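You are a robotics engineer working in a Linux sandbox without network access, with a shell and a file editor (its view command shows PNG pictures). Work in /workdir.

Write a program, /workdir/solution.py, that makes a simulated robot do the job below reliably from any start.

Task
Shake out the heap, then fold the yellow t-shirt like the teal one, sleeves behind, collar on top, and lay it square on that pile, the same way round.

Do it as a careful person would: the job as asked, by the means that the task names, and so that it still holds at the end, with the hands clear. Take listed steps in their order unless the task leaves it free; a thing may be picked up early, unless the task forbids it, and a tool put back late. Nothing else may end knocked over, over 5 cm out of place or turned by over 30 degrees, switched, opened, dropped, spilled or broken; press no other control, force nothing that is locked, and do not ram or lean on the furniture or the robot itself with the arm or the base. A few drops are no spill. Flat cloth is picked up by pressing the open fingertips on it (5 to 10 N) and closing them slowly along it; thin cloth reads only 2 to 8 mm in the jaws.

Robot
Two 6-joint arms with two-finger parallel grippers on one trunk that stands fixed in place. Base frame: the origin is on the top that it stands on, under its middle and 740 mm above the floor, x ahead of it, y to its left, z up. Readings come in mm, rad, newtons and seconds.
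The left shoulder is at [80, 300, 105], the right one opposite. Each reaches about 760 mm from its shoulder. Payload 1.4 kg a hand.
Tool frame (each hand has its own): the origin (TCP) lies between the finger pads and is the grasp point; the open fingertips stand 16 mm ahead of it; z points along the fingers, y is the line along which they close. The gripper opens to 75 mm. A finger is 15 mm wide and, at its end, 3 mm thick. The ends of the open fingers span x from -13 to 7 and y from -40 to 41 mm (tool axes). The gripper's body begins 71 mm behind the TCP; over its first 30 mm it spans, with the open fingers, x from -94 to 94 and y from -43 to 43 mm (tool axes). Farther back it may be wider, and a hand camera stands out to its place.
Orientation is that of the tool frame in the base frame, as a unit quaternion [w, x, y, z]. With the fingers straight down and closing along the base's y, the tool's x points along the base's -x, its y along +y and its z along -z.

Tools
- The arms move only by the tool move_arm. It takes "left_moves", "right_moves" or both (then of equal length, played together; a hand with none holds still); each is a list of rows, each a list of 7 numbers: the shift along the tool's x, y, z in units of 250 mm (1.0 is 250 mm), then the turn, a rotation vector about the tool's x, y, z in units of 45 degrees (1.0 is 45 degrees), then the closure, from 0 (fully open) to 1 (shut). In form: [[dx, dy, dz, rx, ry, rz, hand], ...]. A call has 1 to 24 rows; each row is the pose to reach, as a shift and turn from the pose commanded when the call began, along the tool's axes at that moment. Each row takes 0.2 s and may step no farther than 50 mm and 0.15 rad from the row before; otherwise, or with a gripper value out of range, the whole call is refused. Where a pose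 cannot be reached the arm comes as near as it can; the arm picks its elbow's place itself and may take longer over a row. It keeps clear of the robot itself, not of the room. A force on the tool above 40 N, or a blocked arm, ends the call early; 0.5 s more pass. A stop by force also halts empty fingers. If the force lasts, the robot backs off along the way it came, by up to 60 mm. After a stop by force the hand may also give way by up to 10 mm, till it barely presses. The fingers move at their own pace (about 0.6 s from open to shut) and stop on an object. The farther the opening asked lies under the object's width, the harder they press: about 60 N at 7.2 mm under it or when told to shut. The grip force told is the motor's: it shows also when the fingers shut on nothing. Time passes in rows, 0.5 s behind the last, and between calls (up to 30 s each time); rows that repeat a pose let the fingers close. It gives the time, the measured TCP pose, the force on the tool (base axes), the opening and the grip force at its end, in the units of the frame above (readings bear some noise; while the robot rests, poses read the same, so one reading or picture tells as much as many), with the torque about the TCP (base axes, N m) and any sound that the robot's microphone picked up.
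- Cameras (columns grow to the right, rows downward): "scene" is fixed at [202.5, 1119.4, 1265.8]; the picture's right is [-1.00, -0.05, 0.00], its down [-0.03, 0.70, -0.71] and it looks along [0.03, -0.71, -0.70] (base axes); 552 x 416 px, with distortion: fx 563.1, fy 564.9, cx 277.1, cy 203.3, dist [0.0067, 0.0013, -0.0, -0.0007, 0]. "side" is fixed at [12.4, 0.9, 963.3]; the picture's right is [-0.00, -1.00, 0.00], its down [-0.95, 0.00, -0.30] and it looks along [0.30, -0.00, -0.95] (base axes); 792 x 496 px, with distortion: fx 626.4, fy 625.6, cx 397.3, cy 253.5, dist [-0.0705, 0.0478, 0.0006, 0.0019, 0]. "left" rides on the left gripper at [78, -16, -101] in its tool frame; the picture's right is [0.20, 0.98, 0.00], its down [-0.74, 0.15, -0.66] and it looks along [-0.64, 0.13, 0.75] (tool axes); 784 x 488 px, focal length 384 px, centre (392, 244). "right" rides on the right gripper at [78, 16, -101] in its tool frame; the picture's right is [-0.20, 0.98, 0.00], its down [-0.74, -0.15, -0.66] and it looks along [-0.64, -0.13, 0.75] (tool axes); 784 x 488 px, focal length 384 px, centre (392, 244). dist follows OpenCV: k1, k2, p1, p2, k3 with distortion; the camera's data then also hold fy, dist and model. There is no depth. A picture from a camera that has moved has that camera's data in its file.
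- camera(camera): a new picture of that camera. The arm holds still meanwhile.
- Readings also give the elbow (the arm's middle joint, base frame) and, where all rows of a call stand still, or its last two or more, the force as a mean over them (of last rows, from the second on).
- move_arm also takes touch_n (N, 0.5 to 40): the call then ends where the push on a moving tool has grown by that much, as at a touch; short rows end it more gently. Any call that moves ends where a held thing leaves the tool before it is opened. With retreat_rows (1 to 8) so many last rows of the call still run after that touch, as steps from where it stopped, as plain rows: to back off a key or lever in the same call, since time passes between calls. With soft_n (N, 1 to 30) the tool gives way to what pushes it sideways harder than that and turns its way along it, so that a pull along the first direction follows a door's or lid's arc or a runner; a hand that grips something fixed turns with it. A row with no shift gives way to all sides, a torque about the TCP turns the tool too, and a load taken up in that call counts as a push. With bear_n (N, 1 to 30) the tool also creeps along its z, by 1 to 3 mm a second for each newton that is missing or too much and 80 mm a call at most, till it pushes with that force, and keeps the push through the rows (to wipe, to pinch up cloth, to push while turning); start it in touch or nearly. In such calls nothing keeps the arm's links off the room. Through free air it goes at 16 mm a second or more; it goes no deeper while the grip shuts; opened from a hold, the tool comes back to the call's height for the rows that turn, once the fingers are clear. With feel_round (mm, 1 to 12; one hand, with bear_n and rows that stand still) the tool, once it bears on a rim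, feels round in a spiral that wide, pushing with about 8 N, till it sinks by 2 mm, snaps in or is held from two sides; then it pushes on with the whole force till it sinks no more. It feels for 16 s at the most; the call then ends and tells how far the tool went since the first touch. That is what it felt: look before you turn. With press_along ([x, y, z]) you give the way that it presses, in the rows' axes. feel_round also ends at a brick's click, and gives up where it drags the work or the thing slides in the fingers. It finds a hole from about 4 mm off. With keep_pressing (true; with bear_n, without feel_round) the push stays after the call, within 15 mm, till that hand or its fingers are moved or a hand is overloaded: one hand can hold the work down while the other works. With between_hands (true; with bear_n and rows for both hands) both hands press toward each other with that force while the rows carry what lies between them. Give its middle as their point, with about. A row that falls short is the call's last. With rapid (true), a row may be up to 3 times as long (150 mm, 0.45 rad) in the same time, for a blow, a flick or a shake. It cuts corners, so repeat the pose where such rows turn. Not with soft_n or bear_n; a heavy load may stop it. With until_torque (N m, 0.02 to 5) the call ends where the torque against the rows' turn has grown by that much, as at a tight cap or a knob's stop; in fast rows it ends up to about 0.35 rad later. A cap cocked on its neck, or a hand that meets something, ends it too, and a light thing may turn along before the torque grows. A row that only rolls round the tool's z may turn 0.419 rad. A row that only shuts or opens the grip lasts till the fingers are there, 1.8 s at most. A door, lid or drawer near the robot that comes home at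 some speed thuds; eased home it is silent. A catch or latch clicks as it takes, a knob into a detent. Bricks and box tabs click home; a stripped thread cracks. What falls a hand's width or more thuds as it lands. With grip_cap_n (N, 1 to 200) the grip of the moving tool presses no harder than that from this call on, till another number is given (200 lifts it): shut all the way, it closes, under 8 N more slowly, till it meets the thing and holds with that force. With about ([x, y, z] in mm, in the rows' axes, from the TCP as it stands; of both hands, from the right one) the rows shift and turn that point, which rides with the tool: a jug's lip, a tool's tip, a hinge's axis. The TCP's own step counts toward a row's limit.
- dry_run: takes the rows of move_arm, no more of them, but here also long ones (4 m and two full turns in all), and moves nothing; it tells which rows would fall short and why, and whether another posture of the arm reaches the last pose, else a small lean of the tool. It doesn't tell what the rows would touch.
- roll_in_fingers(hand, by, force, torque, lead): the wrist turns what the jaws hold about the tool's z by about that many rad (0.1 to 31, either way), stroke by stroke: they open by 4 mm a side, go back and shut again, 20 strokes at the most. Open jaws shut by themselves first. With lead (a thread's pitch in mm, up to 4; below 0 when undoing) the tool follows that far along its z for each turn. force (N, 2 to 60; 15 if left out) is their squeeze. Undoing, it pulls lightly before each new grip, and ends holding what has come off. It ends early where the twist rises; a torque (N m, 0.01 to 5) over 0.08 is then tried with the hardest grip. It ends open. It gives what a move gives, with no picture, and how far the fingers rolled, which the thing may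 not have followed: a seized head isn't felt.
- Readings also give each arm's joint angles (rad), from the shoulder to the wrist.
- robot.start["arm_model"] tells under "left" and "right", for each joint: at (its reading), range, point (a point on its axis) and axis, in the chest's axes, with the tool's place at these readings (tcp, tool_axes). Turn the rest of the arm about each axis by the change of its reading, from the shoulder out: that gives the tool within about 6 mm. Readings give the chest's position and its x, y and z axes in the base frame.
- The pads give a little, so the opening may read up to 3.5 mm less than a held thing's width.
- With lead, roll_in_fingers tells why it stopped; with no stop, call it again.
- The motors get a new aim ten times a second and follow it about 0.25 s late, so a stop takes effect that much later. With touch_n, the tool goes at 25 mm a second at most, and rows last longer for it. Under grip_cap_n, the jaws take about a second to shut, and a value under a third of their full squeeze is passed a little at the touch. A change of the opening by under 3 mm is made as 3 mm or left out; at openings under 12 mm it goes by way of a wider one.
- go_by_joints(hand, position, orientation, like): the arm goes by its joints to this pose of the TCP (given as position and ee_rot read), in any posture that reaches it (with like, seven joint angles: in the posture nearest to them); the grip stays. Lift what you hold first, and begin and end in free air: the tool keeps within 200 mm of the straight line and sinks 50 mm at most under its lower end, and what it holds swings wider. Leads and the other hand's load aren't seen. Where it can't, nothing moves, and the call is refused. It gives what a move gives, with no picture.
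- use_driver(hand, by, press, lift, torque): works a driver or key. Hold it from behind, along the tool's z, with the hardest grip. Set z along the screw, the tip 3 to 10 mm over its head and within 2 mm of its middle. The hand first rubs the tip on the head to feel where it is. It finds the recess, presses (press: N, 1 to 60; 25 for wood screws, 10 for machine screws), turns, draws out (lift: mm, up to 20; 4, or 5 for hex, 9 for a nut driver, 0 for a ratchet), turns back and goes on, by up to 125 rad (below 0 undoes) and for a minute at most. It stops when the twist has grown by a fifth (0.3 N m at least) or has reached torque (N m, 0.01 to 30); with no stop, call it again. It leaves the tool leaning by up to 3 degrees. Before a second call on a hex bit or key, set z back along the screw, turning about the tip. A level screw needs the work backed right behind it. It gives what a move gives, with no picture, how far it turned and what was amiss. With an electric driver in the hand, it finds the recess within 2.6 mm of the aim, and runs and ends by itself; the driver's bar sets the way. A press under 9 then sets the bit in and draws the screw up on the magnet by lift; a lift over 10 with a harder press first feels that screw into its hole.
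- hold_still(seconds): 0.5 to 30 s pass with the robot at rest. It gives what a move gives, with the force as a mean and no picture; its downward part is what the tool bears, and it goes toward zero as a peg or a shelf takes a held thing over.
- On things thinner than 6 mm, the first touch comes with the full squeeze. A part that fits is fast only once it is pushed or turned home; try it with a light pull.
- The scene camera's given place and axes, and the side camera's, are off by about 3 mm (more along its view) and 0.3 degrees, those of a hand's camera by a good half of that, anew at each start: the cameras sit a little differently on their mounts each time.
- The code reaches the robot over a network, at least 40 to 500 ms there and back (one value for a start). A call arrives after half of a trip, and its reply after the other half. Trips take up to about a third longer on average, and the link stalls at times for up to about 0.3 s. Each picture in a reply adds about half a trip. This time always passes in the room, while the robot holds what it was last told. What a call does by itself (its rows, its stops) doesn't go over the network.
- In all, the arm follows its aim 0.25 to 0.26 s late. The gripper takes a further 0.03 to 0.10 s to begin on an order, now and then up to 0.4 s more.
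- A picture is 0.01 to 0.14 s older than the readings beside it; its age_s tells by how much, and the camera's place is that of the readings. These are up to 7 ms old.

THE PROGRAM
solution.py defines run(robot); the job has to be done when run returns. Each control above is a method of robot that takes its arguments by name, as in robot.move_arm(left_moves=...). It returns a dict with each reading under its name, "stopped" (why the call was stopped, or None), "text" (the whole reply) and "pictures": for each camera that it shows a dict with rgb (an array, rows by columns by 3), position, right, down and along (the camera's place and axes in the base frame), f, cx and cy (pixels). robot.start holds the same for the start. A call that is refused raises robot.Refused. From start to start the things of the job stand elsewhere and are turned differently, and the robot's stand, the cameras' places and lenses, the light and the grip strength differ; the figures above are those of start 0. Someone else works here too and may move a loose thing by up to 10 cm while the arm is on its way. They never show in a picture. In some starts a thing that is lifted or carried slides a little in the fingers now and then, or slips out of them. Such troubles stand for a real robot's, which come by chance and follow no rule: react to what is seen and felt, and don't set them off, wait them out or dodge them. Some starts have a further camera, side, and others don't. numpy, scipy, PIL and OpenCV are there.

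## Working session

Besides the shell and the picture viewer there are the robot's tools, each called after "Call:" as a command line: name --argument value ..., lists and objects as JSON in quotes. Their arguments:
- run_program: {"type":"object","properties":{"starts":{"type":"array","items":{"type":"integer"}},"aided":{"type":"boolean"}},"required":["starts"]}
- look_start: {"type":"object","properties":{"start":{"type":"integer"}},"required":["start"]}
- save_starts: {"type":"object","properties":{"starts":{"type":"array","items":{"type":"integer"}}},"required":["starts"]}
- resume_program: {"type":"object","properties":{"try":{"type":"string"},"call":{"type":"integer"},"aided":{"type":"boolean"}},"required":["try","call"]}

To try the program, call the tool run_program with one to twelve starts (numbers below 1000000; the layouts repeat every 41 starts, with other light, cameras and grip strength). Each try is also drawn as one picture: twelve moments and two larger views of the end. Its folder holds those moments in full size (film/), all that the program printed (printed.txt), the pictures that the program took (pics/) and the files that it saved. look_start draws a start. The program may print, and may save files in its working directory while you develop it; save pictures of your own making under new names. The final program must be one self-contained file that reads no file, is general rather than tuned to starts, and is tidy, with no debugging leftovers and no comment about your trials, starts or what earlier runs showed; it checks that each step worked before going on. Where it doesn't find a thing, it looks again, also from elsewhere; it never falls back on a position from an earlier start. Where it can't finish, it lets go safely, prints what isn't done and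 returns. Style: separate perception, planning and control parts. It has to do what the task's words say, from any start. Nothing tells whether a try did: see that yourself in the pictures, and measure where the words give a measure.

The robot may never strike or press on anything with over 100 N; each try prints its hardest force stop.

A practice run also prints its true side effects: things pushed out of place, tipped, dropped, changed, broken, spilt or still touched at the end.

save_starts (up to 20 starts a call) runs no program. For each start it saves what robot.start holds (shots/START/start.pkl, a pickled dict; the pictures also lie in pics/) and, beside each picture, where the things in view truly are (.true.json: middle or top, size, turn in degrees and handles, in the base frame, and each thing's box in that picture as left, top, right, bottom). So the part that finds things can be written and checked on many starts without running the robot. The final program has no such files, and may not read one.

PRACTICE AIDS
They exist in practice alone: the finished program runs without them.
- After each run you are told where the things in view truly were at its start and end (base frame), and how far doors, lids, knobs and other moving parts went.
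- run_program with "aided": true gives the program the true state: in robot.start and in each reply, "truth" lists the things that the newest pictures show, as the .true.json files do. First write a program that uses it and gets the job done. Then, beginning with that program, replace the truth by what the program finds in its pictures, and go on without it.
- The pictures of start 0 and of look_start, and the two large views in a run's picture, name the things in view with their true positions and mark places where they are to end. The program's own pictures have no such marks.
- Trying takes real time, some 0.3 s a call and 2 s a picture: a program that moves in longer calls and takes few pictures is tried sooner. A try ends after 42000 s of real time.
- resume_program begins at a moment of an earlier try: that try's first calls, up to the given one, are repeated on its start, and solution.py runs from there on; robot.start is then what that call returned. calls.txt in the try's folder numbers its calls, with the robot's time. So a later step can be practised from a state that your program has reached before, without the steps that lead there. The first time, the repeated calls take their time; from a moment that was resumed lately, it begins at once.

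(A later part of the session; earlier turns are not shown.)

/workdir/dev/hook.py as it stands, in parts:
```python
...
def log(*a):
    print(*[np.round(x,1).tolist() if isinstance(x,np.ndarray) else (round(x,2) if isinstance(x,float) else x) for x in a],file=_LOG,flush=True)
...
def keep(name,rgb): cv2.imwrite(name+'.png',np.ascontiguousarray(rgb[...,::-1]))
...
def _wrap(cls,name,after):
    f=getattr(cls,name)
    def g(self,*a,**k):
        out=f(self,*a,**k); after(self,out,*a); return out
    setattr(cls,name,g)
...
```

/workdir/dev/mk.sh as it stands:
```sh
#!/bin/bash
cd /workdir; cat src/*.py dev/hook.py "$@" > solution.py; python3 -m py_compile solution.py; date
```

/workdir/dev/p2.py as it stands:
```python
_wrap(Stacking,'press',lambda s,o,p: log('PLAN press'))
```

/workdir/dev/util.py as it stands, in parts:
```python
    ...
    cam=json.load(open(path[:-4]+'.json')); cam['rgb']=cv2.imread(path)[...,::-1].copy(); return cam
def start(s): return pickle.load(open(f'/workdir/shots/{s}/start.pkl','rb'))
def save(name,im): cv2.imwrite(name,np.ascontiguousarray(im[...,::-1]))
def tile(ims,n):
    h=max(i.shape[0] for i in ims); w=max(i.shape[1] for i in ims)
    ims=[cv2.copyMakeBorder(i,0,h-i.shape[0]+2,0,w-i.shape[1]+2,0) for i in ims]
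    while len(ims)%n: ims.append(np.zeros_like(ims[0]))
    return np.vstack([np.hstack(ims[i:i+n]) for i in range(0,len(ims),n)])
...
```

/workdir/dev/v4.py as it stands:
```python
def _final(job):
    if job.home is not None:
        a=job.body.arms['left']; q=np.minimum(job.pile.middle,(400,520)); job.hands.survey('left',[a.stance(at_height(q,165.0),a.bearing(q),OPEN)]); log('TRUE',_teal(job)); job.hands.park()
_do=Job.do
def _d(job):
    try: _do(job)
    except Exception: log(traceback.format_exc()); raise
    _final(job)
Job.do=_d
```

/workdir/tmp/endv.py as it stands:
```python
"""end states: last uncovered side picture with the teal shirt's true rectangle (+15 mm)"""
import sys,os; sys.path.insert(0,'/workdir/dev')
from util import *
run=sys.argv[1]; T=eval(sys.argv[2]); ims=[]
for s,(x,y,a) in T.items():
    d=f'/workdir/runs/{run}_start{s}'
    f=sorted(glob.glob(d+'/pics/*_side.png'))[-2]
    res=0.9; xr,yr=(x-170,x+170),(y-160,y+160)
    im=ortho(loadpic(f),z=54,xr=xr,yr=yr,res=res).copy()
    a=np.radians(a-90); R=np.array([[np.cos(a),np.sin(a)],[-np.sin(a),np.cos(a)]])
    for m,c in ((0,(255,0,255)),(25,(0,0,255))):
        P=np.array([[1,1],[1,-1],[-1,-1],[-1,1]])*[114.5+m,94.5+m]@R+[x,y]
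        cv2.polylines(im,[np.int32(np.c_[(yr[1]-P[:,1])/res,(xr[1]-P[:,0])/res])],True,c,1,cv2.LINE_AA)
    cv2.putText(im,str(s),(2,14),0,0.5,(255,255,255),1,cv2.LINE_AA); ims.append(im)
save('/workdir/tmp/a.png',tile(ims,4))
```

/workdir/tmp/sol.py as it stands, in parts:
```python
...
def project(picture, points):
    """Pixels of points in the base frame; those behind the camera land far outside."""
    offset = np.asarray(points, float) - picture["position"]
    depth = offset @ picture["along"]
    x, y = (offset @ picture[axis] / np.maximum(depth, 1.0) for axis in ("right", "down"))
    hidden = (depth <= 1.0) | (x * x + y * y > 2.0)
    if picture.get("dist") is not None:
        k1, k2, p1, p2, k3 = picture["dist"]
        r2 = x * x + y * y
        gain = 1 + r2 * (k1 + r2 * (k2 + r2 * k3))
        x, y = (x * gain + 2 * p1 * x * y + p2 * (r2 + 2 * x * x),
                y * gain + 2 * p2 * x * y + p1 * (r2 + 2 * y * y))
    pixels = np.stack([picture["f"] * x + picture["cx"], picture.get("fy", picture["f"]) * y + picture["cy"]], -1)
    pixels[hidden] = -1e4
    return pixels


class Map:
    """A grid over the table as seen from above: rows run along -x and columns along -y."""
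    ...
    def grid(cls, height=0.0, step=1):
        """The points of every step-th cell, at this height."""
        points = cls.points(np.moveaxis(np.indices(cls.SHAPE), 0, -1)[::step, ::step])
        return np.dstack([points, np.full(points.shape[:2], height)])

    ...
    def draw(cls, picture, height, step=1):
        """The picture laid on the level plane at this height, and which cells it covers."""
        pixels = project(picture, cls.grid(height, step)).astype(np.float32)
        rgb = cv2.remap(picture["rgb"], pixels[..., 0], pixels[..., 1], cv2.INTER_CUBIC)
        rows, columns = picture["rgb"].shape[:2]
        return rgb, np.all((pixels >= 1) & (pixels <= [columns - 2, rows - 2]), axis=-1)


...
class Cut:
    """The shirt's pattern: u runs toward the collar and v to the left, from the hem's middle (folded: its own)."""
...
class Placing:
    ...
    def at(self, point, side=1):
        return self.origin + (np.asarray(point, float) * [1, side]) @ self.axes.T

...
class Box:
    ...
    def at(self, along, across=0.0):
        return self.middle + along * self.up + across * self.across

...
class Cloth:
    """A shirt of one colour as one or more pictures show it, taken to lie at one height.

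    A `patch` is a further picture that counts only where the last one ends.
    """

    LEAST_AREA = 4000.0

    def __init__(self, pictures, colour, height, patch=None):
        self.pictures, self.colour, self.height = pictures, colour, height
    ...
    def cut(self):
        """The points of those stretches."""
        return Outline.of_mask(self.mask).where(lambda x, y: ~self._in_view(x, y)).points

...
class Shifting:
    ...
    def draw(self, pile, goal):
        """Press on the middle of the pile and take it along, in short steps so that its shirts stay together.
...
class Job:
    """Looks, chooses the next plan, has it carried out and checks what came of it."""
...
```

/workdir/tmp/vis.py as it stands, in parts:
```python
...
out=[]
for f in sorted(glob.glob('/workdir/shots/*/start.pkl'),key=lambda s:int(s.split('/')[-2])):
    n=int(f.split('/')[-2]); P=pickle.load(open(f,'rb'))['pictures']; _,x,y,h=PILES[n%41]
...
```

Call:
run_program --starts '[82029,82031,82034,82035,82036,82038,82039,82002,82007,82012,82019,82025]'

```text
start 82029: the program ran to its end; ended at 523 s after 249 calls; force stops 0; side effects: none; picture: runs/075_start82029/film.png
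truly, at the start (base frame, mm): yellow t-shirt middle [333.0, -121.0, 32.0], its own corners (two of the hem, then the upper outer ends) [[254.0, -125.0, 1.0], [326.0, -116.0, 1.0], [382.0, -219.0, 1.0], [278.0, -44.0, 1.0]], the middle of its top edge [417.0, -143.0, 5.0], 20% lying open; folded teal t-shirt middle [224.0, 482.0, 31.0], turned 103.0 degrees; folded red t-shirt middle [225.0, 472.0, 10.0], turned 100.0 degrees
truly, at the end (base frame, mm): yellow t-shirt middle [248.0, 489.0, 54.0], its own corners (two of the hem, then the upper outer ends) [[196.0, 417.0, 46.0], [141.0, 520.0, 45.0], [227.0, 483.0, 57.0], [243.0, 474.0, 46.0]], the middle of its top edge [128.0, 450.0, 43.0], 30% lying open; folded teal t-shirt middle [234.0, 481.0, 31.0], turned 110.0 degrees; folded red t-shirt middle [233.0, 473.0, 10.0], turned 107.0 degrees; iron cord middle [-226.0, 650.0, 176.0]; linen press cord middle [-246.0, 508.0, 134.0]
The yellow t-shirt lies folded on the pile.

start 82031: the program ran to its end; ended at 971 s after 416 calls; force stops 0; side effects: none; picture: runs/075_start82031/film.png
truly, at the start (base frame, mm): yellow t-shirt middle [333.0, -221.0, 32.0], its own corners (two of the hem, then the upper outer ends) [[254.0, -225.0, 1.0], [326.0, -216.0, 1.0], [382.0, -319.0, 1.0], [278.0, -144.0, 1.0]], the middle of its top edge [417.0, -243.0, 5.0], 20% lying open; folded teal t-shirt middle [351.0, 460.0, 31.0], turned 89.0 degrees; folded red t-shirt middle [353.0, 459.0, 10.0], turned 86.0 degrees
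truly, at the end (base frame, mm): yellow t-shirt middle [362.0, 475.0, 55.0], its own corners (two of the hem, then the upper outer ends) [[269.0, 412.0, 43.0], [283.0, 511.0, 45.0], [325.0, 482.0, 61.0], [308.0, 447.0, 54.0]], the middle of its top edge [239.0, 475.0, 43.0], 26% lying open; folded teal t-shirt middle [353.0, 465.0, 31.0], turned 96.0 degrees; folded red t-shirt middle [350.0, 454.0, 10.0], turned 94.0 degrees; linen press plug middle [-172.0, 500.0, 220.0], turned -90.0 degrees; iron plug middle [-172.0, 500.0, 340.0], turned -90.0 degrees; iron cord middle [-226.0, 550.0, 176.0]
The yellow t-shirt lies folded on the pile.

start 82034: the program ran to its end; ended at 685 s after 267 calls; force stops 0; side effects: none; picture: runs/075_start82034/film.png
truly, at the start (base frame, mm): yellow t-shirt middle [327.0, -139.0, 32.0], its own corners (two of the hem, then the upper outer ends) [[406.0, -135.0, 1.0], [334.0, -144.0, 1.0], [278.0, -41.0, 1.0], [382.0, -216.0, 1.0]], the middle of its top edge [243.0, -117.0, 5.0], 21% lying open; folded red t-shirt middle [232.0, 532.0, 10.0], turned 70.0 degrees; folded teal t-shirt middle [230.0, 536.0, 31.0], turned 73.0 degrees
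truly, at the end (base frame, mm): yellow t-shirt middle [244.0, 546.0, 54.0], its own corners (two of the hem, then the upper outer ends) [[142.0, 507.0, 45.0], [165.0, 622.0, 46.0], [203.0, 581.0, 56.0], [217.0, 569.0, 47.0]], the middle of its top edge [124.0, 551.0, 42.0], 29% lying open; folded teal t-shirt middle [237.0, 544.0, 31.0], turned 83.0 degrees; folded red t-shirt middle [235.0, 547.0, 10.0], turned 81.0 degrees
The yellow t-shirt lies folded on the pile.

start 82035: the program ran to its end; ended at 601 s after 270 calls; force stops 0; side effects: none; picture: runs/075_start82035/film.png
truly, at the start (base frame, mm): yellow t-shirt middle [333.0, -121.0, 32.0], its own corners (two of the hem, then the upper outer ends) [[254.0, -125.0, 1.0], [326.0, -116.0, 1.0], [382.0, -219.0, 1.0], [278.0, -44.0, 1.0]], the middle of its top edge [417.0, -143.0, 5.0], 20% lying open; folded red t-shirt middle [217.0, 516.0, 10.0], turned 75.0 degrees; folded teal t-shirt middle [215.0, 517.0, 31.0], turned 77.0 degrees
truly, at the end (base frame, mm): yellow t-shirt middle [244.0, 532.0, 55.0], its own corners (two of the hem, then the upper outer ends) [[174.0, 493.0, 43.0], [201.0, 614.0, 45.0], [242.0, 529.0, 47.0], [173.0, 526.0, 44.0]], the middle of its top edge [117.0, 562.0, 43.0], 30% lying open; folded teal t-shirt middle [228.0, 529.0, 31.0], turned 82.0 degrees; folded red t-shirt middle [223.0, 530.0, 10.0], turned 81.0 degrees; linen press cord middle [-246.0, 508.0, 134.0]
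The yellow t-shirt lies folded on the pile.

start 82036: the program ran to its end; ended at 519 s after 233 calls; force stops 0; side effects: none; picture: runs/075_start82036/film.png
truly, at the start (base frame, mm): yellow t-shirt middle [327.0, -239.0, 32.0], its own corners (two of the hem, then the upper outer ends) [[406.0, -235.0, 1.0], [334.0, -244.0, 1.0], [278.0, -141.0, 1.0], [382.0, -316.0, 1.0]], the middle of its top edge [243.0, -217.0, 5.0], 21% lying open; folded teal t-shirt middle [297.0, 417.0, 31.0], turned 112.0 degrees; folded red t-shirt middle [300.0, 413.0, 10.0], turned 109.0 degrees
truly, at the end (base frame, mm): yellow t-shirt middle [317.0, 421.0, 53.0], its own corners (two of the hem, then the upper outer ends) [[275.0, 307.0, 47.0], [212.0, 433.0, 49.0], [277.0, 394.0, 63.0], [275.0, 413.0, 56.0]], the middle of its top edge [211.0, 365.0, 43.0], 30% lying open; folded teal t-shirt middle [305.0, 412.0, 31.0], turned 116.0 degrees; folded red t-shirt middle [306.0, 410.0, 10.0], turned 115.0 degrees
The yellow t-shirt lies folded on the pile.

start 82038: the program ran to its end; ended at 567 s after 233 calls; force stops 0; side effects: none; picture: runs/075_start82038/film.png
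truly, at the start (base frame, mm): yellow t-shirt middle [333.0, -221.0, 32.0], its own corners (two of the hem, then the upper outer ends) [[254.0, -225.0, 1.0], [326.0, -216.0, 1.0], [382.0, -319.0, 1.0], [278.0, -144.0, 1.0]], the middle of its top edge [417.0, -243.0, 5.0], 20% lying open; folded teal t-shirt middle [344.0, 441.0, 31.0], turned 109.0 degrees; folded red t-shirt middle [346.0, 435.0, 10.0], turned 106.0 degrees
truly, at the end (base frame, mm): yellow t-shirt middle [369.0, 440.0, 54.0], its own corners (two of the hem, then the upper outer ends) [[307.0, 349.0, 47.0], [260.0, 492.0, 53.0], [336.0, 397.0, 67.0], [317.0, 424.0, 58.0]], the middle of its top edge [260.0, 395.0, 43.0], 29% lying open; folded teal t-shirt middle [354.0, 428.0, 31.0], turned 112.0 degrees; folded red t-shirt middle [354.0, 419.0, 10.0], turned 109.0 degrees
The yellow t-shirt lies folded on the pile.

start 82039: the program ran to its end; ended at 551 s after 246 calls; force stops 0; side effects: none; picture: runs/075_start82039/film.png
truly, at the start (base frame, mm): yellow t-shirt middle [333.0, -221.0, 32.0], its own corners (two of the hem, then the upper outer ends) [[254.0, -225.0, 1.0], [326.0, -216.0, 1.0], [382.0, -319.0, 1.0], [278.0, -144.0, 1.0]], the middle of its top edge [417.0, -243.0, 5.0], 20% lying open; folded teal t-shirt middle [287.0, 433.0, 31.0], turned 100.0 degrees; folded red t-shirt middle [287.0, 424.0, 10.0], turned 97.0 degrees
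truly, at the end (base frame, mm): yellow t-shirt middle [293.0, 438.0, 54.0], its own corners (two of the hem, then the upper outer ends) [[220.0, 336.0, 46.0], [193.0, 483.0, 44.0], [274.0, 412.0, 65.0], [240.0, 437.0, 61.0]], the middle of its top edge [173.0, 424.0, 43.0], 30% lying open; folded teal t-shirt middle [287.0, 433.0, 31.0], turned 102.0 degrees; folded red t-shirt middle [287.0, 424.0, 10.0], turned 100.0 degrees
The yellow t-shirt lies folded on the pile.

start 82002: the program ran to its end; ended at 513 s after 251 calls; force stops 0; side effects: none; picture: runs/075_start82002/film.png
truly, at the start (base frame, mm): yellow t-shirt middle [327.0, -139.0, 32.0], its own corners (two of the hem, then the upper outer ends) [[406.0, -135.0, 1.0], [334.0, -144.0, 1.0], [278.0, -41.0, 1.0], [382.0, -216.0, 1.0]], the middle of its top edge [243.0, -117.0, 5.0], 21% lying open; folded teal t-shirt middle [244.0, 514.0, 31.0], turned 95.0 degrees; folded red t-shirt middle [243.0, 508.0, 10.0], turned 92.0 degrees
truly, at the end (base frame, mm): yellow t-shirt middle [271.0, 524.0, 55.0], its own corners (two of the hem, then the upper outer ends) [[212.0, 446.0, 43.0], [194.0, 570.0, 55.0], [262.0, 526.0, 50.0], [214.0, 513.0, 61.0]], the middle of its top edge [146.0, 497.0, 43.0], 29% lying open; folded teal t-shirt middle [259.0, 517.0, 31.0], turned 99.0 degrees; folded red t-shirt middle [257.0, 507.0, 10.0], turned 97.0 degrees
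The yellow t-shirt lies folded on the pile.

start 82007: the program ran to its end; ended at 582 s after 230 calls; force stops 0; side effects: none; picture: runs/075_start82007/film.png
truly, at the start (base frame, mm): yellow t-shirt middle [333.0, -221.0, 32.0], its own corners (two of the hem, then the upper outer ends) [[254.0, -225.0, 1.0], [326.0, -216.0, 1.0], [382.0, -319.0, 1.0], [278.0, -144.0, 1.0]], the middle of its top edge [417.0, -243.0, 5.0], 20% lying open; folded teal t-shirt middle [287.0, 424.0, 31.0], turned 112.0 degrees; folded red t-shirt middle [290.0, 421.0, 10.0], turned 109.0 degrees
truly, at the end (base frame, mm): yellow t-shirt middle [304.0, 420.0, 54.0], its own corners (two of the hem, then the upper outer ends) [[253.0, 310.0, 46.0], [195.0, 433.0, 46.0], [309.0, 421.0, 60.0], [256.0, 419.0, 53.0]], the middle of its top edge [200.0, 367.0, 43.0], 28% lying open; folded teal t-shirt middle [295.0, 411.0, 31.0], turned 115.0 degrees; folded red t-shirt middle [298.0, 414.0, 10.0], turned 115.0 degrees; linen press plug middle [-172.0, 500.0, 220.0], turned -90.0 degrees; iron cord middle [-226.0, 550.0, 176.0]
The yellow t-shirt lies folded on the pile.

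start 82012: the program ran to its end; ended at 516 s after 241 calls; force stops 0; side effects: none; picture: runs/075_start82012/film.png
truly, at the start (base frame, mm): yellow t-shirt middle [327.0, -239.0, 32.0], its own corners (two of the hem, then the upper outer ends) [[406.0, -235.0, 1.0], [334.0, -244.0, 1.0], [278.0, -141.0, 1.0], [382.0, -316.0, 1.0]], the middle of its top edge [243.0, -217.0, 5.0], 21% lying open; folded teal t-shirt middle [285.0, 349.0, 31.0], turned 109.0 degrees; folded red t-shirt middle [287.0, 343.0, 10.0], turned 106.0 degrees
truly, at the end (base frame, mm): yellow t-shirt middle [300.0, 362.0, 54.0], its own corners (two of the hem, then the upper outer ends) [[242.0, 266.0, 46.0], [184.0, 407.0, 48.0], [266.0, 342.0, 70.0], [250.0, 331.0, 61.0]], the middle of its top edge [194.0, 311.0, 43.0], 30% lying open; folded teal t-shirt middle [288.0, 348.0, 31.0], turned 116.0 degrees; folded red t-shirt middle [290.0, 347.0, 10.0], turned 113.0 degrees
The yellow t-shirt lies folded on the pile.

start 82019: the program ran to its end; ended at 558 s after 249 calls; force stops 0; side effects: none; picture: runs/075_start82019/film.png
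truly, at the start (base frame, mm): yellow t-shirt middle [333.0, -121.0, 32.0], its own corners (two of the hem, then the upper outer ends) [[254.0, -125.0, 1.0], [326.0, -116.0, 1.0], [382.0, -219.0, 1.0], [278.0, -44.0, 1.0]], the middle of its top edge [417.0, -143.0, 5.0], 20% lying open; folded red t-shirt middle [218.0, 528.0, 10.0], turned 109.0 degrees; folded teal t-shirt middle [216.0, 532.0, 31.0], turned 112.0 degrees
truly, at the end (base frame, mm): yellow t-shirt middle [234.0, 540.0, 54.0], its own corners (two of the hem, then the upper outer ends) [[173.0, 458.0, 52.0], [122.0, 562.0, 46.0], [172.0, 583.0, 53.0], [212.0, 534.0, 47.0]], the middle of its top edge [130.0, 482.0, 43.0], 28% lying open; folded teal t-shirt middle [216.0, 530.0, 31.0], turned 114.0 degrees; folded red t-shirt middle [218.0, 529.0, 10.0], turned 113.0 degrees; linen press plug middle [-172.0, 600.0, 220.0], turned -90.0 degrees; iron cord middle [-226.0, 650.0, 176.0]; linen press cord middle [-246.0, 508.0, 134.0]
The yellow t-shirt lies folded on the pile.

start 82025: the program ran to its end; ended at 549 s after 231 calls; force stops 0; side effects: none; picture: runs/075_start82025/film.png
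truly, at the start (base frame, mm): yellow t-shirt middle [333.0, -221.0, 32.0], its own corners (two of the hem, then the upper outer ends) [[254.0, -225.0, 1.0], [326.0, -216.0, 1.0], [382.0, -319.0, 1.0], [278.0, -144.0, 1.0]], the middle of its top edge [417.0, -243.0, 5.0], 20% lying open; folded teal t-shirt middle [260.0, 313.0, 31.0], turned 97.0 degrees; folded red t-shirt middle [260.0, 306.0, 10.0], turned 94.0 degrees
truly, at the end (base frame, mm): yellow t-shirt middle [286.0, 330.0, 53.0], its own corners (two of the hem, then the upper outer ends) [[182.0, 253.0, 56.0], [169.0, 400.0, 47.0], [301.0, 310.0, 61.0], [244.0, 310.0, 55.0]], the middle of its top edge [177.0, 313.0, 46.0], 28% lying open; folded teal t-shirt middle [273.0, 327.0, 31.0], turned 99.0 degrees; folded red t-shirt middle [271.0, 311.0, 10.0], turned 98.0 degrees
The yellow t-shirt lies folded on the pile.
```

```bash
cd /workdir && cat tmp/collar.py tmp/collar2.py; python3 tmp/endv.py 075 "{82029:(234,481,110),82031:(353,465,96),82034:(237,544,83),82035:(228,529,82),82036:(305,412,116),82038:(354,428,112),82039:(287,433,102),82002:(259,517,99),82007:(295,411,115),82012:(288,348,116),82019:(216,530,114),82025:(273,327,99)}"; cp tmp/a.png tmp/b.png
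```

```text
import sys,os; sys.path.insert(0,'/workdir/dev'); sys.path.insert(0,'/workdir/tmp')
from util import *
import sol
from sol import Cut,Cloth
def lp(f):
    p=loadpic(f); return {k:(np.array(v) if isinstance(v,list) else v) for k,v in p.items()}
out={}
for d in sorted(glob.glob('/workdir/runs/'+sys.argv[1])):
    F=sorted(glob.glob(d+'/pics/*_side.png')); pile=None; laid=[]; res=[]
    for i,f in enumerate(F):
        if i<15: continue
        p=lp(f); t=Cloth([p],sol.is_teal,36.)
        if t.area>30000 and t.points.mean(0)[1]<200:
            if laid: res.append((pile,laid)); laid=[]
            pile=f; continue
        c=Cloth([p],sol.is_yellow,58.)
        if pile and c.found and 110<c.points.mean(0)[1]<215 and len(laid)<4: laid.append(f)
    res.append((pile,laid)); out[d]=res; print(d,[(a[-12:],[x[-12:-9] for x in b]) for a,b in res],flush=True)
pickle.dump(out,open('/workdir/tmp/laid_%s.pkl'%sys.argv[1][:3],'wb'))
import sys,os; sys.path.insert(0,'/workdir/dev'); sys.path.insert(0,'/workdir/tmp')
from util import *
import sol
from sol import Cut,Cloth,Placing
def lp(f):
    p=loadpic(f); return {k:(np.array(v) if isinstance(v,list) else v) for k,v in p.items()}
ims=[]
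COLLAR=Cut.FOLDED.where(lambda u,v:(u>90)&(np.abs(v)<72))
for d,res in pickle.load(open('/workdir/tmp/laid_%s.pkl'%sys.argv[1],'rb')).items():
    for pf,laid in res:
        if len(laid)<4: continue
        pile=Cloth([lp(pf)],sol.is_teal,36.).folded_box(Cut.FOLDED); c=Cloth([lp(f) for f in laid[2:]],sol.is_yellow,58.)
        fit=c.matcher.fit(COLLAR,pile.up); v1=(fit.at((101,0))-pile.middle)@pile.across
        P=c.outline_on(pile).points
        whole=c.matcher.fit(Cut.FOLDED,pile.up); v2=(whole.at((101,0))-pile.middle)@pile.across
        lines=sol.dark_lines(c.rgb); inner=sol.ndimage.binary_erosion(c.mask,iterations=3)
        # neckline: half ellipse
        t=np.linspace(-1.2,1.2,25); best=[]
        for du in np.arange(30,90,2.):
            for dv in np.arange(-50,51,2.):
                u,v=du+62*(1-np.cos(t)),dv+60*np.sin(t)
                pts=pile.middle+u[:,None]*pile.up+v[:,None]*pile.across
                best.append((sol.Map.read(lines*inner,pts).clip(0,0.03).mean(),du,dv))
        b=max(best); box=c.box(pile.up)
        print(d.split('start')[1],f'collar {-v1:.0f} ({fit.score:.2f}) whole {-v2:.0f} seam {-b[2]:.0f} u {b[1]:.0f} | side {np.abs(P[:,1]).max()-94.5:.0f} over {box.overhang:.0f} L {box.length:.0f} W {box.width:.0f} stray {c.strays_from(pile):.0f}',c.lies_neatly_on(pile))
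        x,y=pile.middle; r=0.9; xr,yr=(x-150,x+140),(y-130,y+130)
        im=ortho(lp(laid[3]),z=58,xr=xr,yr=yr,res=r).copy(); px=lambda P:np.int32(np.c_[(yr[1]-P[:,1])/r,(xr[1]-P[:,0])/r])
        cv2.polylines(im,[px(np.array([pile.at(a*114.5,b_*94.5) for a,b_ in ((1,1),(1,-1),(-1,-1),(-1,1))]))],True,(255,0,255),1,cv2.LINE_AA)
        for q in px(fit.at(COLLAR.points)): cv2.circle(im,tuple(map(int,q)),1,(255,0,0),-1)
        cv2.putText(im,d.split('start')[1],(2,14),0,0.5,(255,255,255),1,cv2.LINE_AA); ims.append(im)
save('/workdir/tmp/a.png',tile(ims,5))
```

View /workdir/tmp/b.png

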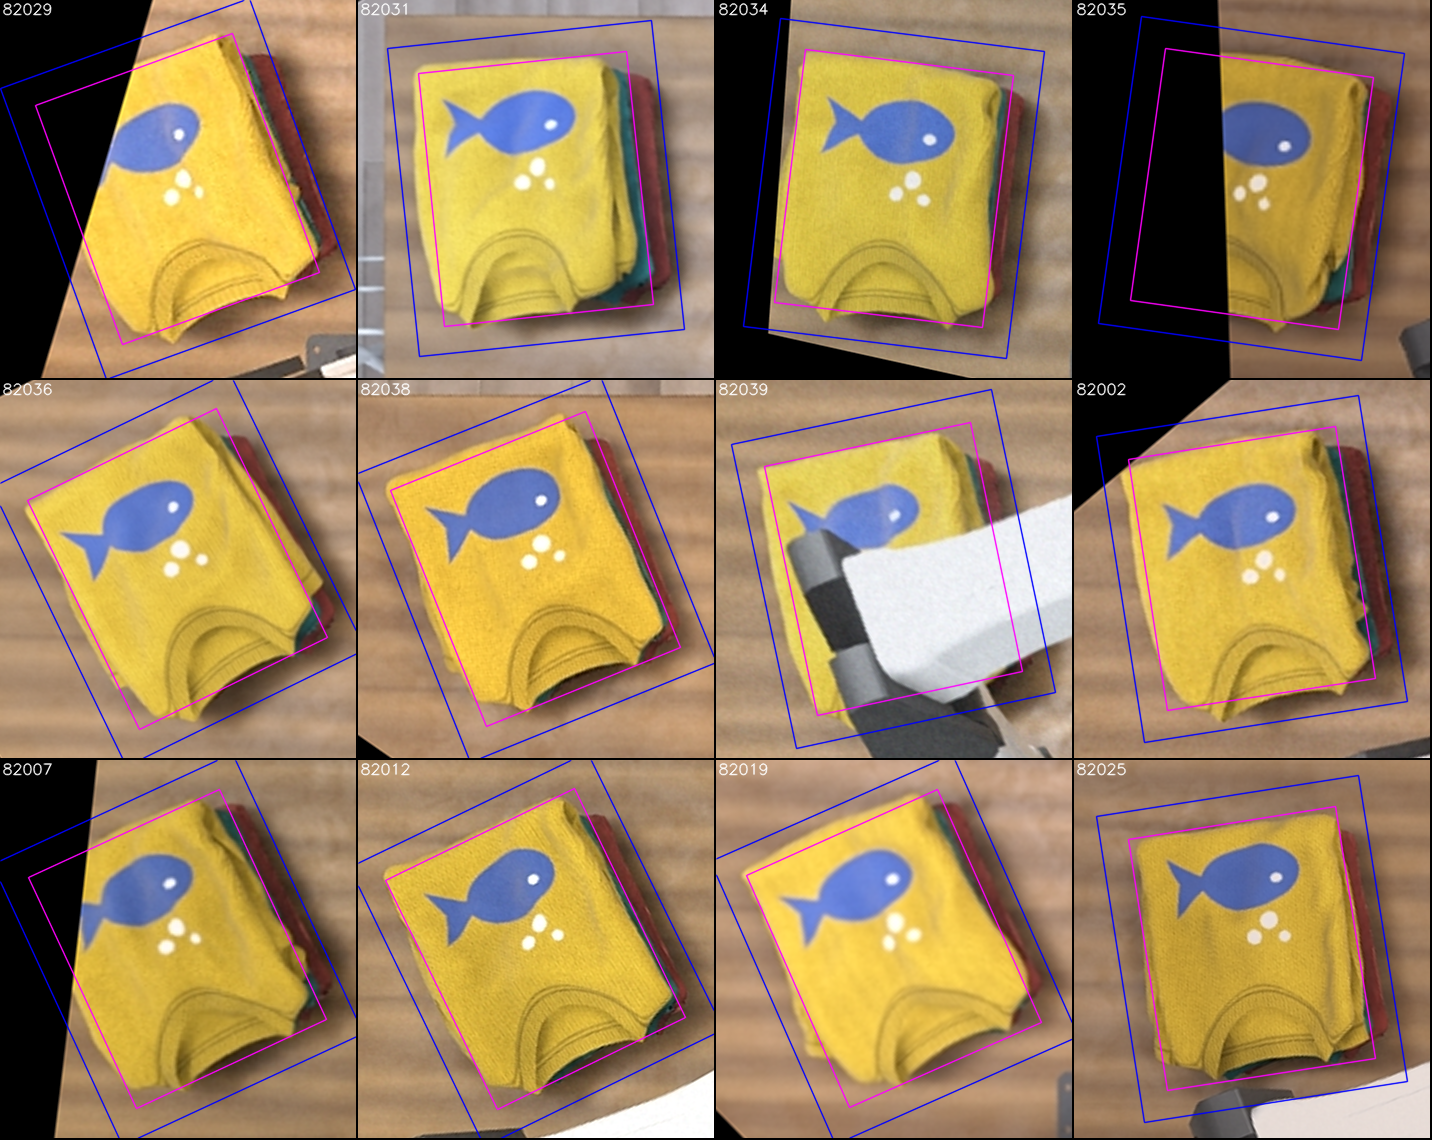

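```bash
cd /workdir && sed -i 's/t.area>30000/t.area>24000/; s/(a\[-12:\],/(str(a)[-12:],/' tmp/collar.py && python3 tmp/collar.py "075*" >/dev/null; python3 tmp/collar2.py 075; cp tmp/a.png tmp/b.png; python3 tmp/seq.py 075_start82031 0,None 3.0 7
```

```text
82002 collar -4 (1.00) whole -1 seam -4 u 54 | side 0 over 7 L 238 W 181 stray 11 True
82007 collar -5 (1.00) whole -4 seam 2 u 50 | side 5 over 3 L 227 W 192 stray 5 True
82012 collar -3 (1.00) whole -2 seam -0 u 40 | side 3 over 4 L 230 W 190 stray 7 True
82019 collar -9 (1.00) whole -2 seam -6 u 44 | side 6 over 8 L 230 W 186 stray 10 True
82025 collar -7 (1.00) whole -3 seam -8 u 36 | side 4 over 2 L 220 W 189 stray 8 True
82029 collar -2 (1.00) whole -4 seam 2 u 54 | side 3 over 5 L 238 W 186 stray 10 True
82031 collar 6 (1.00) whole 3 seam 10 u 52 | side 14 over 6 L 236 W 198 stray 14 False
82031 collar 9 (0.74) whole 8 seam 12 u 44 | side 1 over 2 L 232 W 179 stray 8 True
82034 collar -11 (1.00) whole 3 seam -12 u 52 | side 6 over 4 L 237 W 191 stray 12 True
82035 collar 12 (1.00) whole 3 seam 12 u 52 | side 4 over 4 L 239 W 189 stray 9 True
82036 collar -4 (1.00) whole -8 seam -2 u 46 | side 11 over 2 L 235 W 197 stray 11 True
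82038 collar -1 (1.00) whole 2 seam -2 u 44 | side 8 over 4 L 234 W 190 stray 8 True
23Traceback (most recent call last):
  File "/workdir/tmp/collar2.py", line 13, in <module>
    fit=c.matcher.fit(COLLAR,pile.up); v1=(fit.at((101,0))-pile.middle)@pile.across
                             ^^^^^^^
AttributeError: 'NoneType' object has no attribute 'up'
```

View /workdir/tmp/b.png

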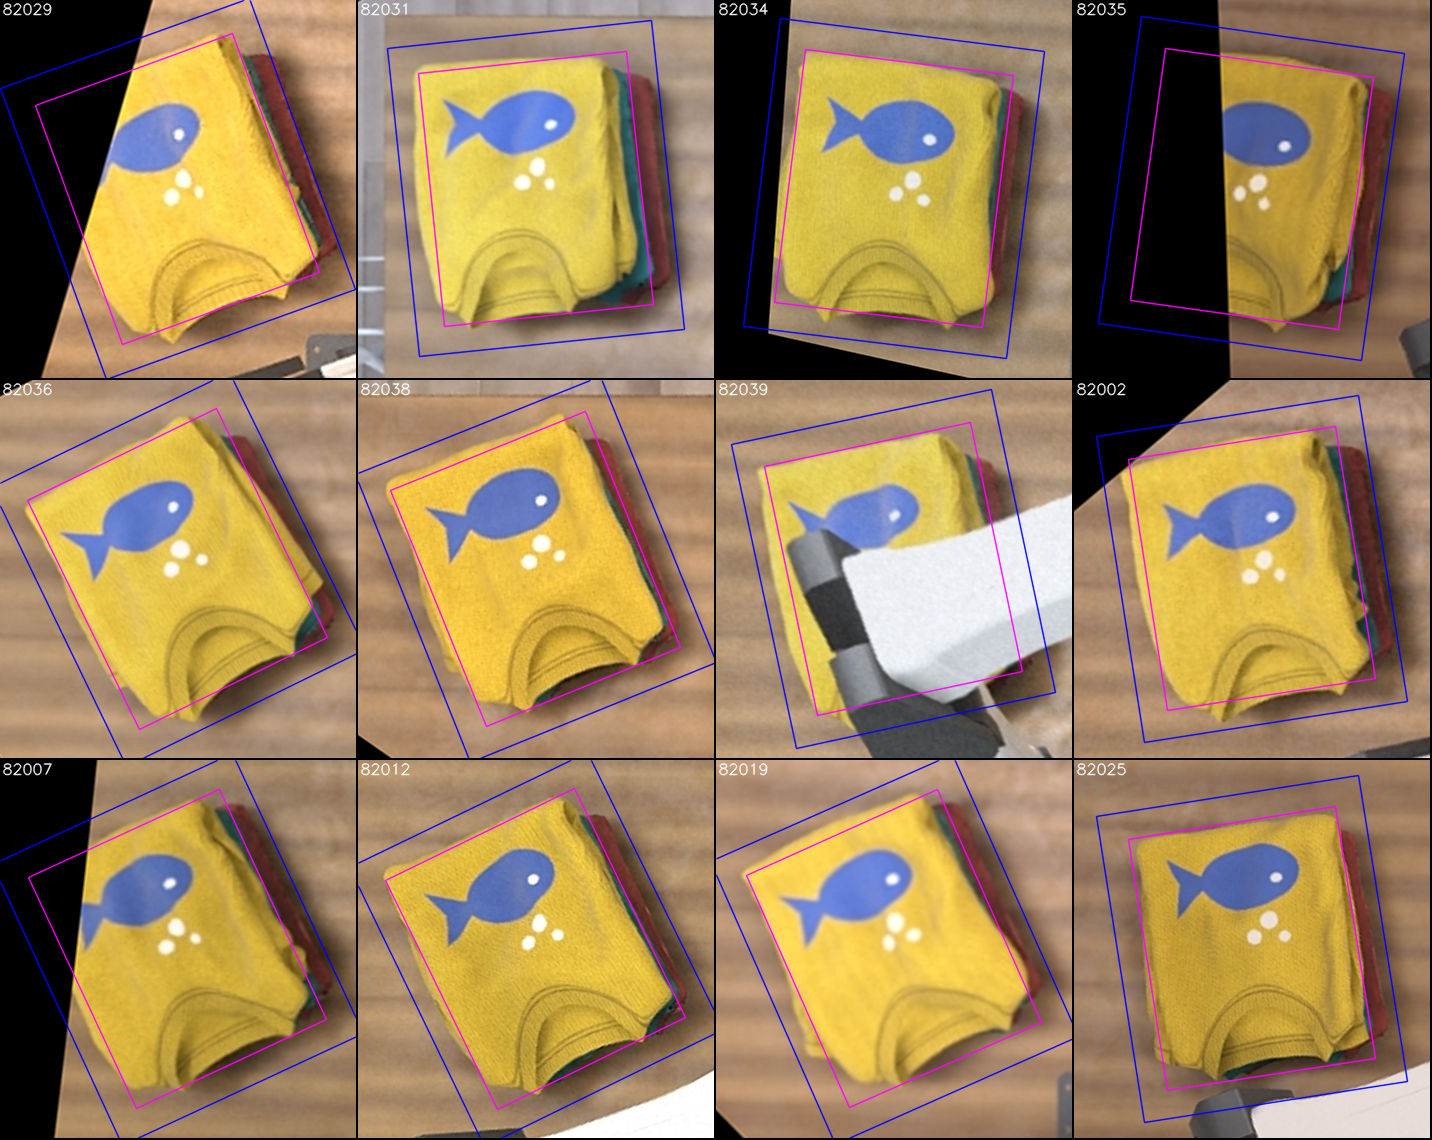

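View /workdir/tmp/a.png

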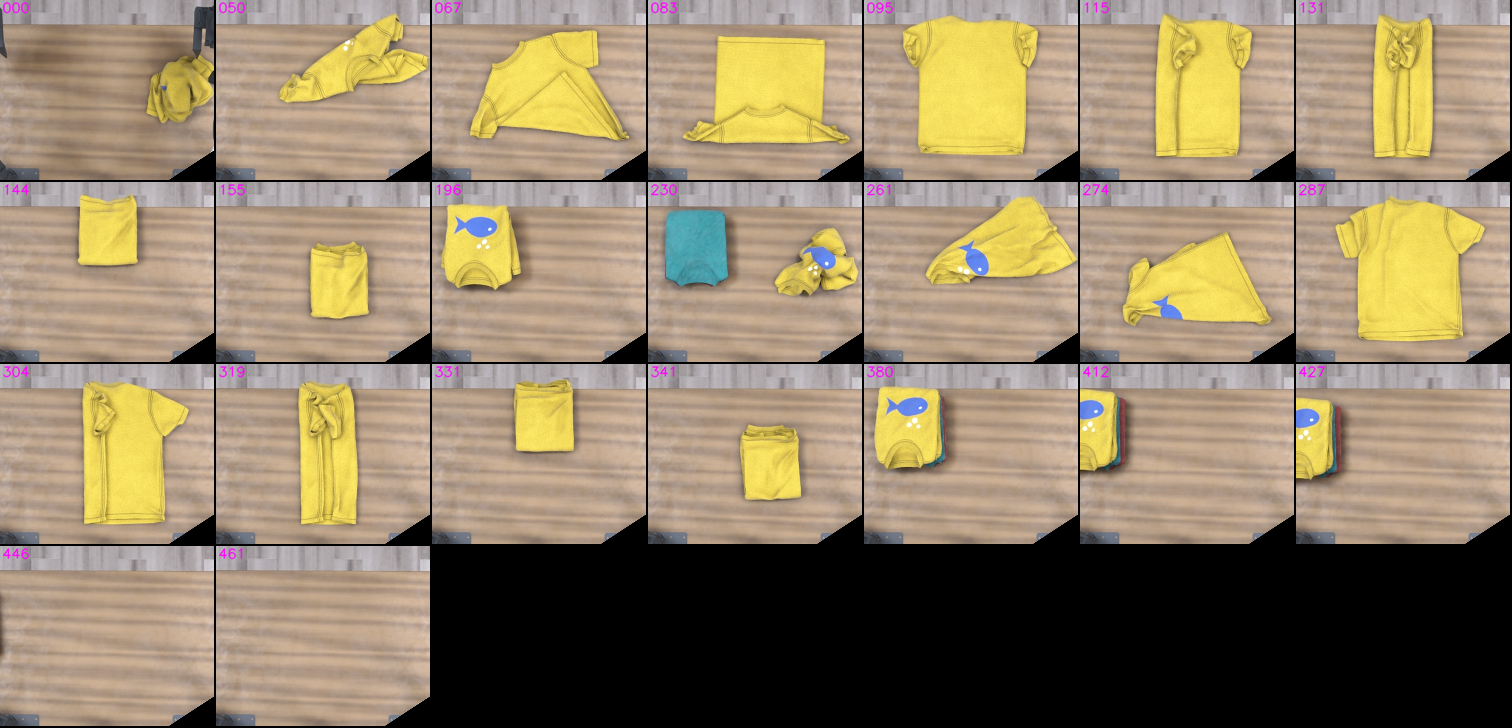

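```bash
cd /workdir && cp -r src old/src_075 && cat src/17_calibration.py && python3 - <<'E'
import sys; sys.path.insert(0,'/workdir/dev'); sys.path.insert(0,'/workdir/tmp')
from util import *
import sol,os
rows=[]
for d in sorted(glob.glob('/workdir/shots/*')):
    s=pickle.load(open(d+'/start.pkl','rb')); o=[]
    for c in ('scene','side'):
        p=s['pictures'][c]; q=np.array([330,0,0.]); v=q-p['position']; dist=np.linalg.norm(v)
        rgb,seen=sol.Map.draw(p,4.); g=sol.Map.grid(); reg=(g[...,0]>120)&(g[...,0]<560)&(abs(g[...,1])<260)
        o+=[*np.round(p['position']),round(dist/p['f'],1),round(np.degrees(np.arcsin(-v[2]/dist))),round(seen[reg].mean(),2)]
    rows.append((int(os.path.basename(d)),*o))
R=np.array(rows); np.set_printoptions(suppress=True,linewidth=160)
print(np.percentile(R[:,1:],[0,10,50,90,100],axis=0).round(2))
ims=[]
for r in R[np.argsort(R[:,4]/np.sin(np.radians(R[:,5])))][[0,1,2,3,10,20,30,40,50,60,70,78]]:
    s=pickle.load(open(f'/workdir/shots/{int(r[0])}/start.pkl','rb')); im=sol.Map.draw(s['pictures']['scene'],4.)[0]
    im=cv2.resize(im,None,fx=.55,fy=.55,interpolation=cv2.INTER_AREA); cv2.putText(im,str(r[:7].tolist()),(2,12),0,0.4,(255,0,255),1,cv2.LINE_AA); ims.append(im)
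save('/workdir/tmp/a.png',tile(ims,3))
E
```

```text
# ----------------------------------------------------------------------------------------------
# Perception: where the hands truly are
# ----------------------------------------------------------------------------------------------

def camera_moved(picture, turn, shift):
    axes = {name: turn @ picture[name] for name in ("right", "down", "along")}
    return dict(picture, position=turn @ picture["position"] + shift, **axes)


class Calibration:
    """Finds how far an arm is off its readings, by laying its camera's pictures of the table on an overview.

    The unknowns are six joint offsets and a small shift. `views` holds pairs of joint readings and a picture.
    """

    SPREAD = np.r_[deg([0.7, 0.7, 1.3, 3.0, 2.0, 3.0]), 4.0, 4.0, 4.0]
    COARSE, FINE = 4, 2

    def __init__(self, model, overview, views):
        self.model = model
        self.views = [(joints, self._toned(picture, 2.5)) for joints, picture in views]
        self.grains = {step: self._grain(self._toned(overview, 0.4 * step), step) for step in (self.COARSE, self.FINE)}

    def true_arm(self):
        """The arm that suits the pictures best, or the model if none makes them agree."""
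        guesses = np.random.default_rng(0).normal(0.0, self.SPREAD, (16, 9))
        errors = max((self._refined(guess, self.COARSE) for guess in guesses), key=lambda fit: fit[1])[0]
        errors, likeness = self._refined(errors, self.FINE)
        return self.model.corrected(errors[:6], errors[6:]) if likeness > 0.55 else self.model

    @staticmethod
    def _toned(picture, blur):
        """The picture with brightness and chroma in place of its colours."""
        brightness = np.log(picture["rgb"].astype(np.float32).sum(-1) + 10.0)
        return dict(picture, rgb=cv2.GaussianBlur(np.dstack([brightness, *chroma(picture["rgb"])]), (0, 0), blur))

    @staticmethod
    def _grain(picture, step):
        """The table's pattern on the map, free of light and shade, and the cells that show the bare table."""
        points, (tones, bare) = Map.grid(0.0, step), Map.draw(picture, 0.0, step)
        bare &= (points[..., 0] < TABLE_END - 10.0) & (np.abs(points[..., 1]) < 370.0)
        bare &= np.linalg.norm(points - picture["position"], axis=-1) < 3.0 * picture["position"][2]
        if bare.any():
            bare &= np.all(np.abs(tones - np.median(tones[bare], axis=0)) < (0.45, 0.12, 0.18), axis=-1)
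        weights = ndimage.binary_erosion(bare, iterations=8 // step).astype(np.float32)
        fine, broad = (cv2.GaussianBlur(tones[..., 0] * weights, (0, 0), width)
                       / (cv2.GaussianBlur(weights, (0, 0), width) + 1e-4) for width in (0.7, 3.0))
        return fine - broad, ndimage.binary_erosion(weights)

    def _refined(self, errors, step):
        """Better values for the unknowns, and how alike the patterns then are."""
        for _ in range(8):
            arm = self.model.corrected(errors[:6], errors[6:])
            terms, misses, likeness = zip(*(self._compared(arm, *view, step) for view in self.views))
            terms, misses = np.vstack([*terms, np.diag(1 / self.SPREAD)]), np.hstack([*misses, -errors / self.SPREAD])
            errors = errors + np.linalg.solve(terms.T @ terms, terms.T @ misses)
        return errors, np.mean(likeness)

    def _compared(self, arm, joints, picture, step):
        """How one view's pattern changes with each unknown, how it misses the overview's, and how alike they are."""
        picture = camera_moved(picture, *self.model.motion_to(arm, joints))
        (ours, bare), (theirs, known) = self._grain(picture, step), self.grains[step]
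        bare &= known
        if bare.sum() < 4000 / step ** 2:
            return np.zeros((0, 9)), [], 0.0
        ours, theirs = (grain / (grain[bare].std() + 1e-6) for grain in (ours, theirs))
        slopes = np.stack([*np.gradient(ours + theirs), 0 * ours], -1)[bare] / (2 * Map.CELL * step)
        points, misses = Map.grid(0.0, step)[bare], (theirs - ours)[bare]
        rays = points - picture["position"]
        slopes[:, 2] = -np.sum(slopes * rays, axis=1) / rays[:, 2]
        pivots, axes = arm.forward(joints)[2:]
        at_rest = np.cross(self.model.axes, self.model.tcp - self.model.points)
        by_joints = np.cross(points, slopes) @ axes.T - slopes @ (np.cross(axes, pivots) + at_rest).T
        weights = 0.035 * step / np.sqrt(1 + misses ** 2)
        return np.c_[by_joints, slopes] * weights[:, None], misses * weights, np.mean((ours * theirs)[bare])
[[-379.   -877.    592.      1.5    37.      0.68  -94.   -217.    926.      1.5    65.      0.9 ]
 [-233.1  -682.8   646.8     1.6    41.      0.78   11.5  -131.4   961.      1.6    71.      1.  ]
 [ 107.    -71.    766.5     1.8    50.5     1.    165.5     8.5   981.      1.6    78.      1.  ]
 [ 758.8   694.2  1027.4     2.3    58.      1.    296.2   153.3   993.      2.2    82.      1.  ]
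 [1018.   1119.   1266.      3.     66.      1.    488.    204.   1346.      2.2    87.      1.  ]]
```

View /workdir/tmp/a.png

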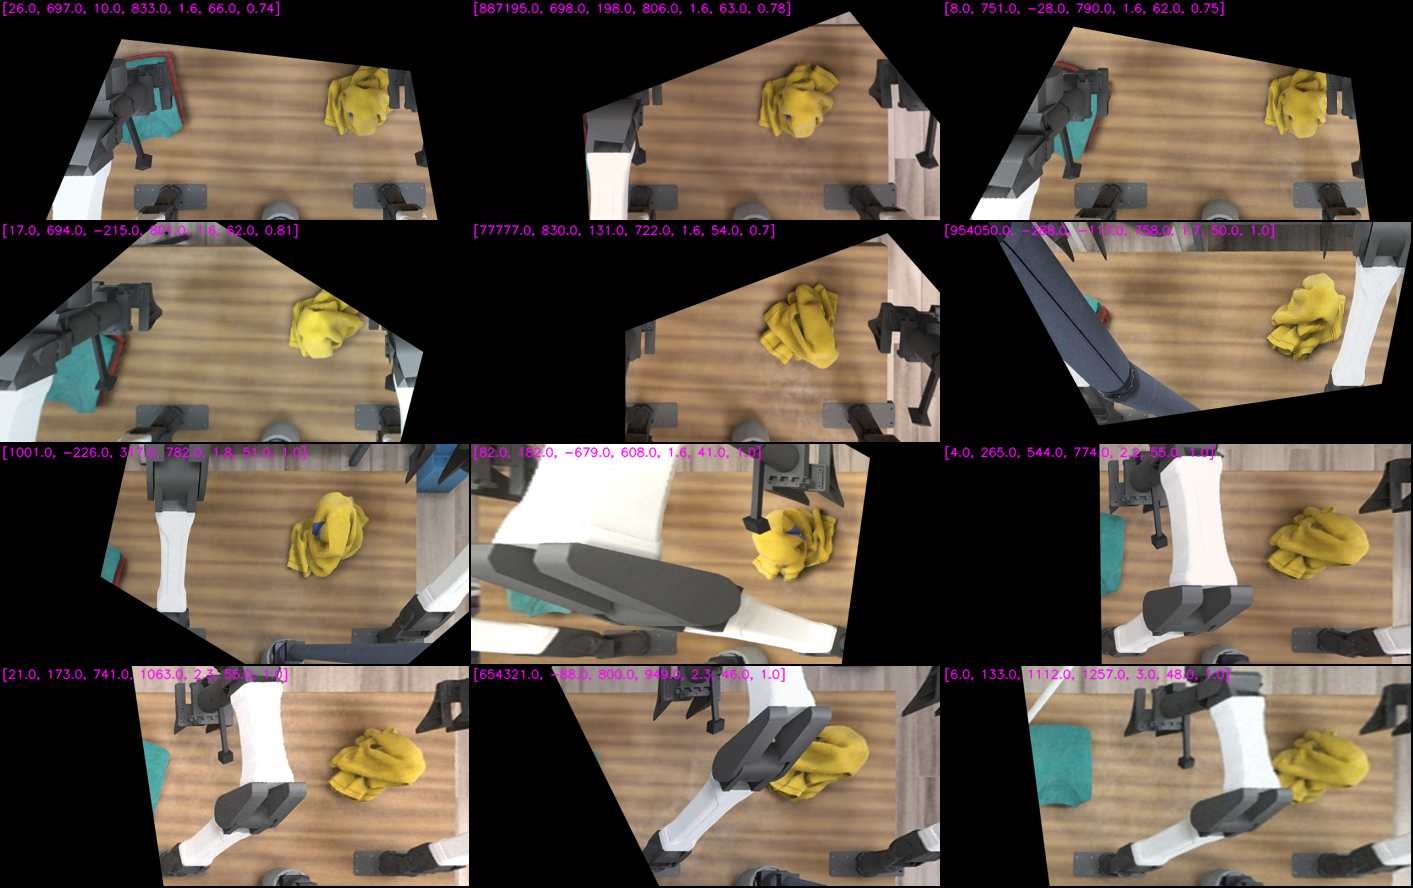

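```bash
cd /workdir && cat > dev/s1.py <<'E'
_wrap(Cloth,'hem',lambda s,h: h and log('HEM',h.at(Cut.HEM_CORNER),h.at(Cut.HEM_CORNER,-1)))
_wrap(Job,'look_beyond',lambda s,c,o: log('BEYOND',len(o.cut),o.cut.mean(0),'->',len(c.cut)))
_wrap(Job,'look',lambda s,c,*a: keep(f'look_{s.body.robot.n:04d}',c.rgb))
_wrap(Cloth,'lies_neatly_on',lambda s,ok,p: log('NEAT',ok))
_i3=Job.__init__
def _init3(self,robot):
    _i3(self,robot); self.cameras=['scene']
Job.__init__=_init3
Job.ATTEMPTS,Job.SPREADING_STEPS=1,10
E
dev/mk.sh dev/v4.py dev/p2.py dev/s1.py
```

```text
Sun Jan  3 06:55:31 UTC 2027
```

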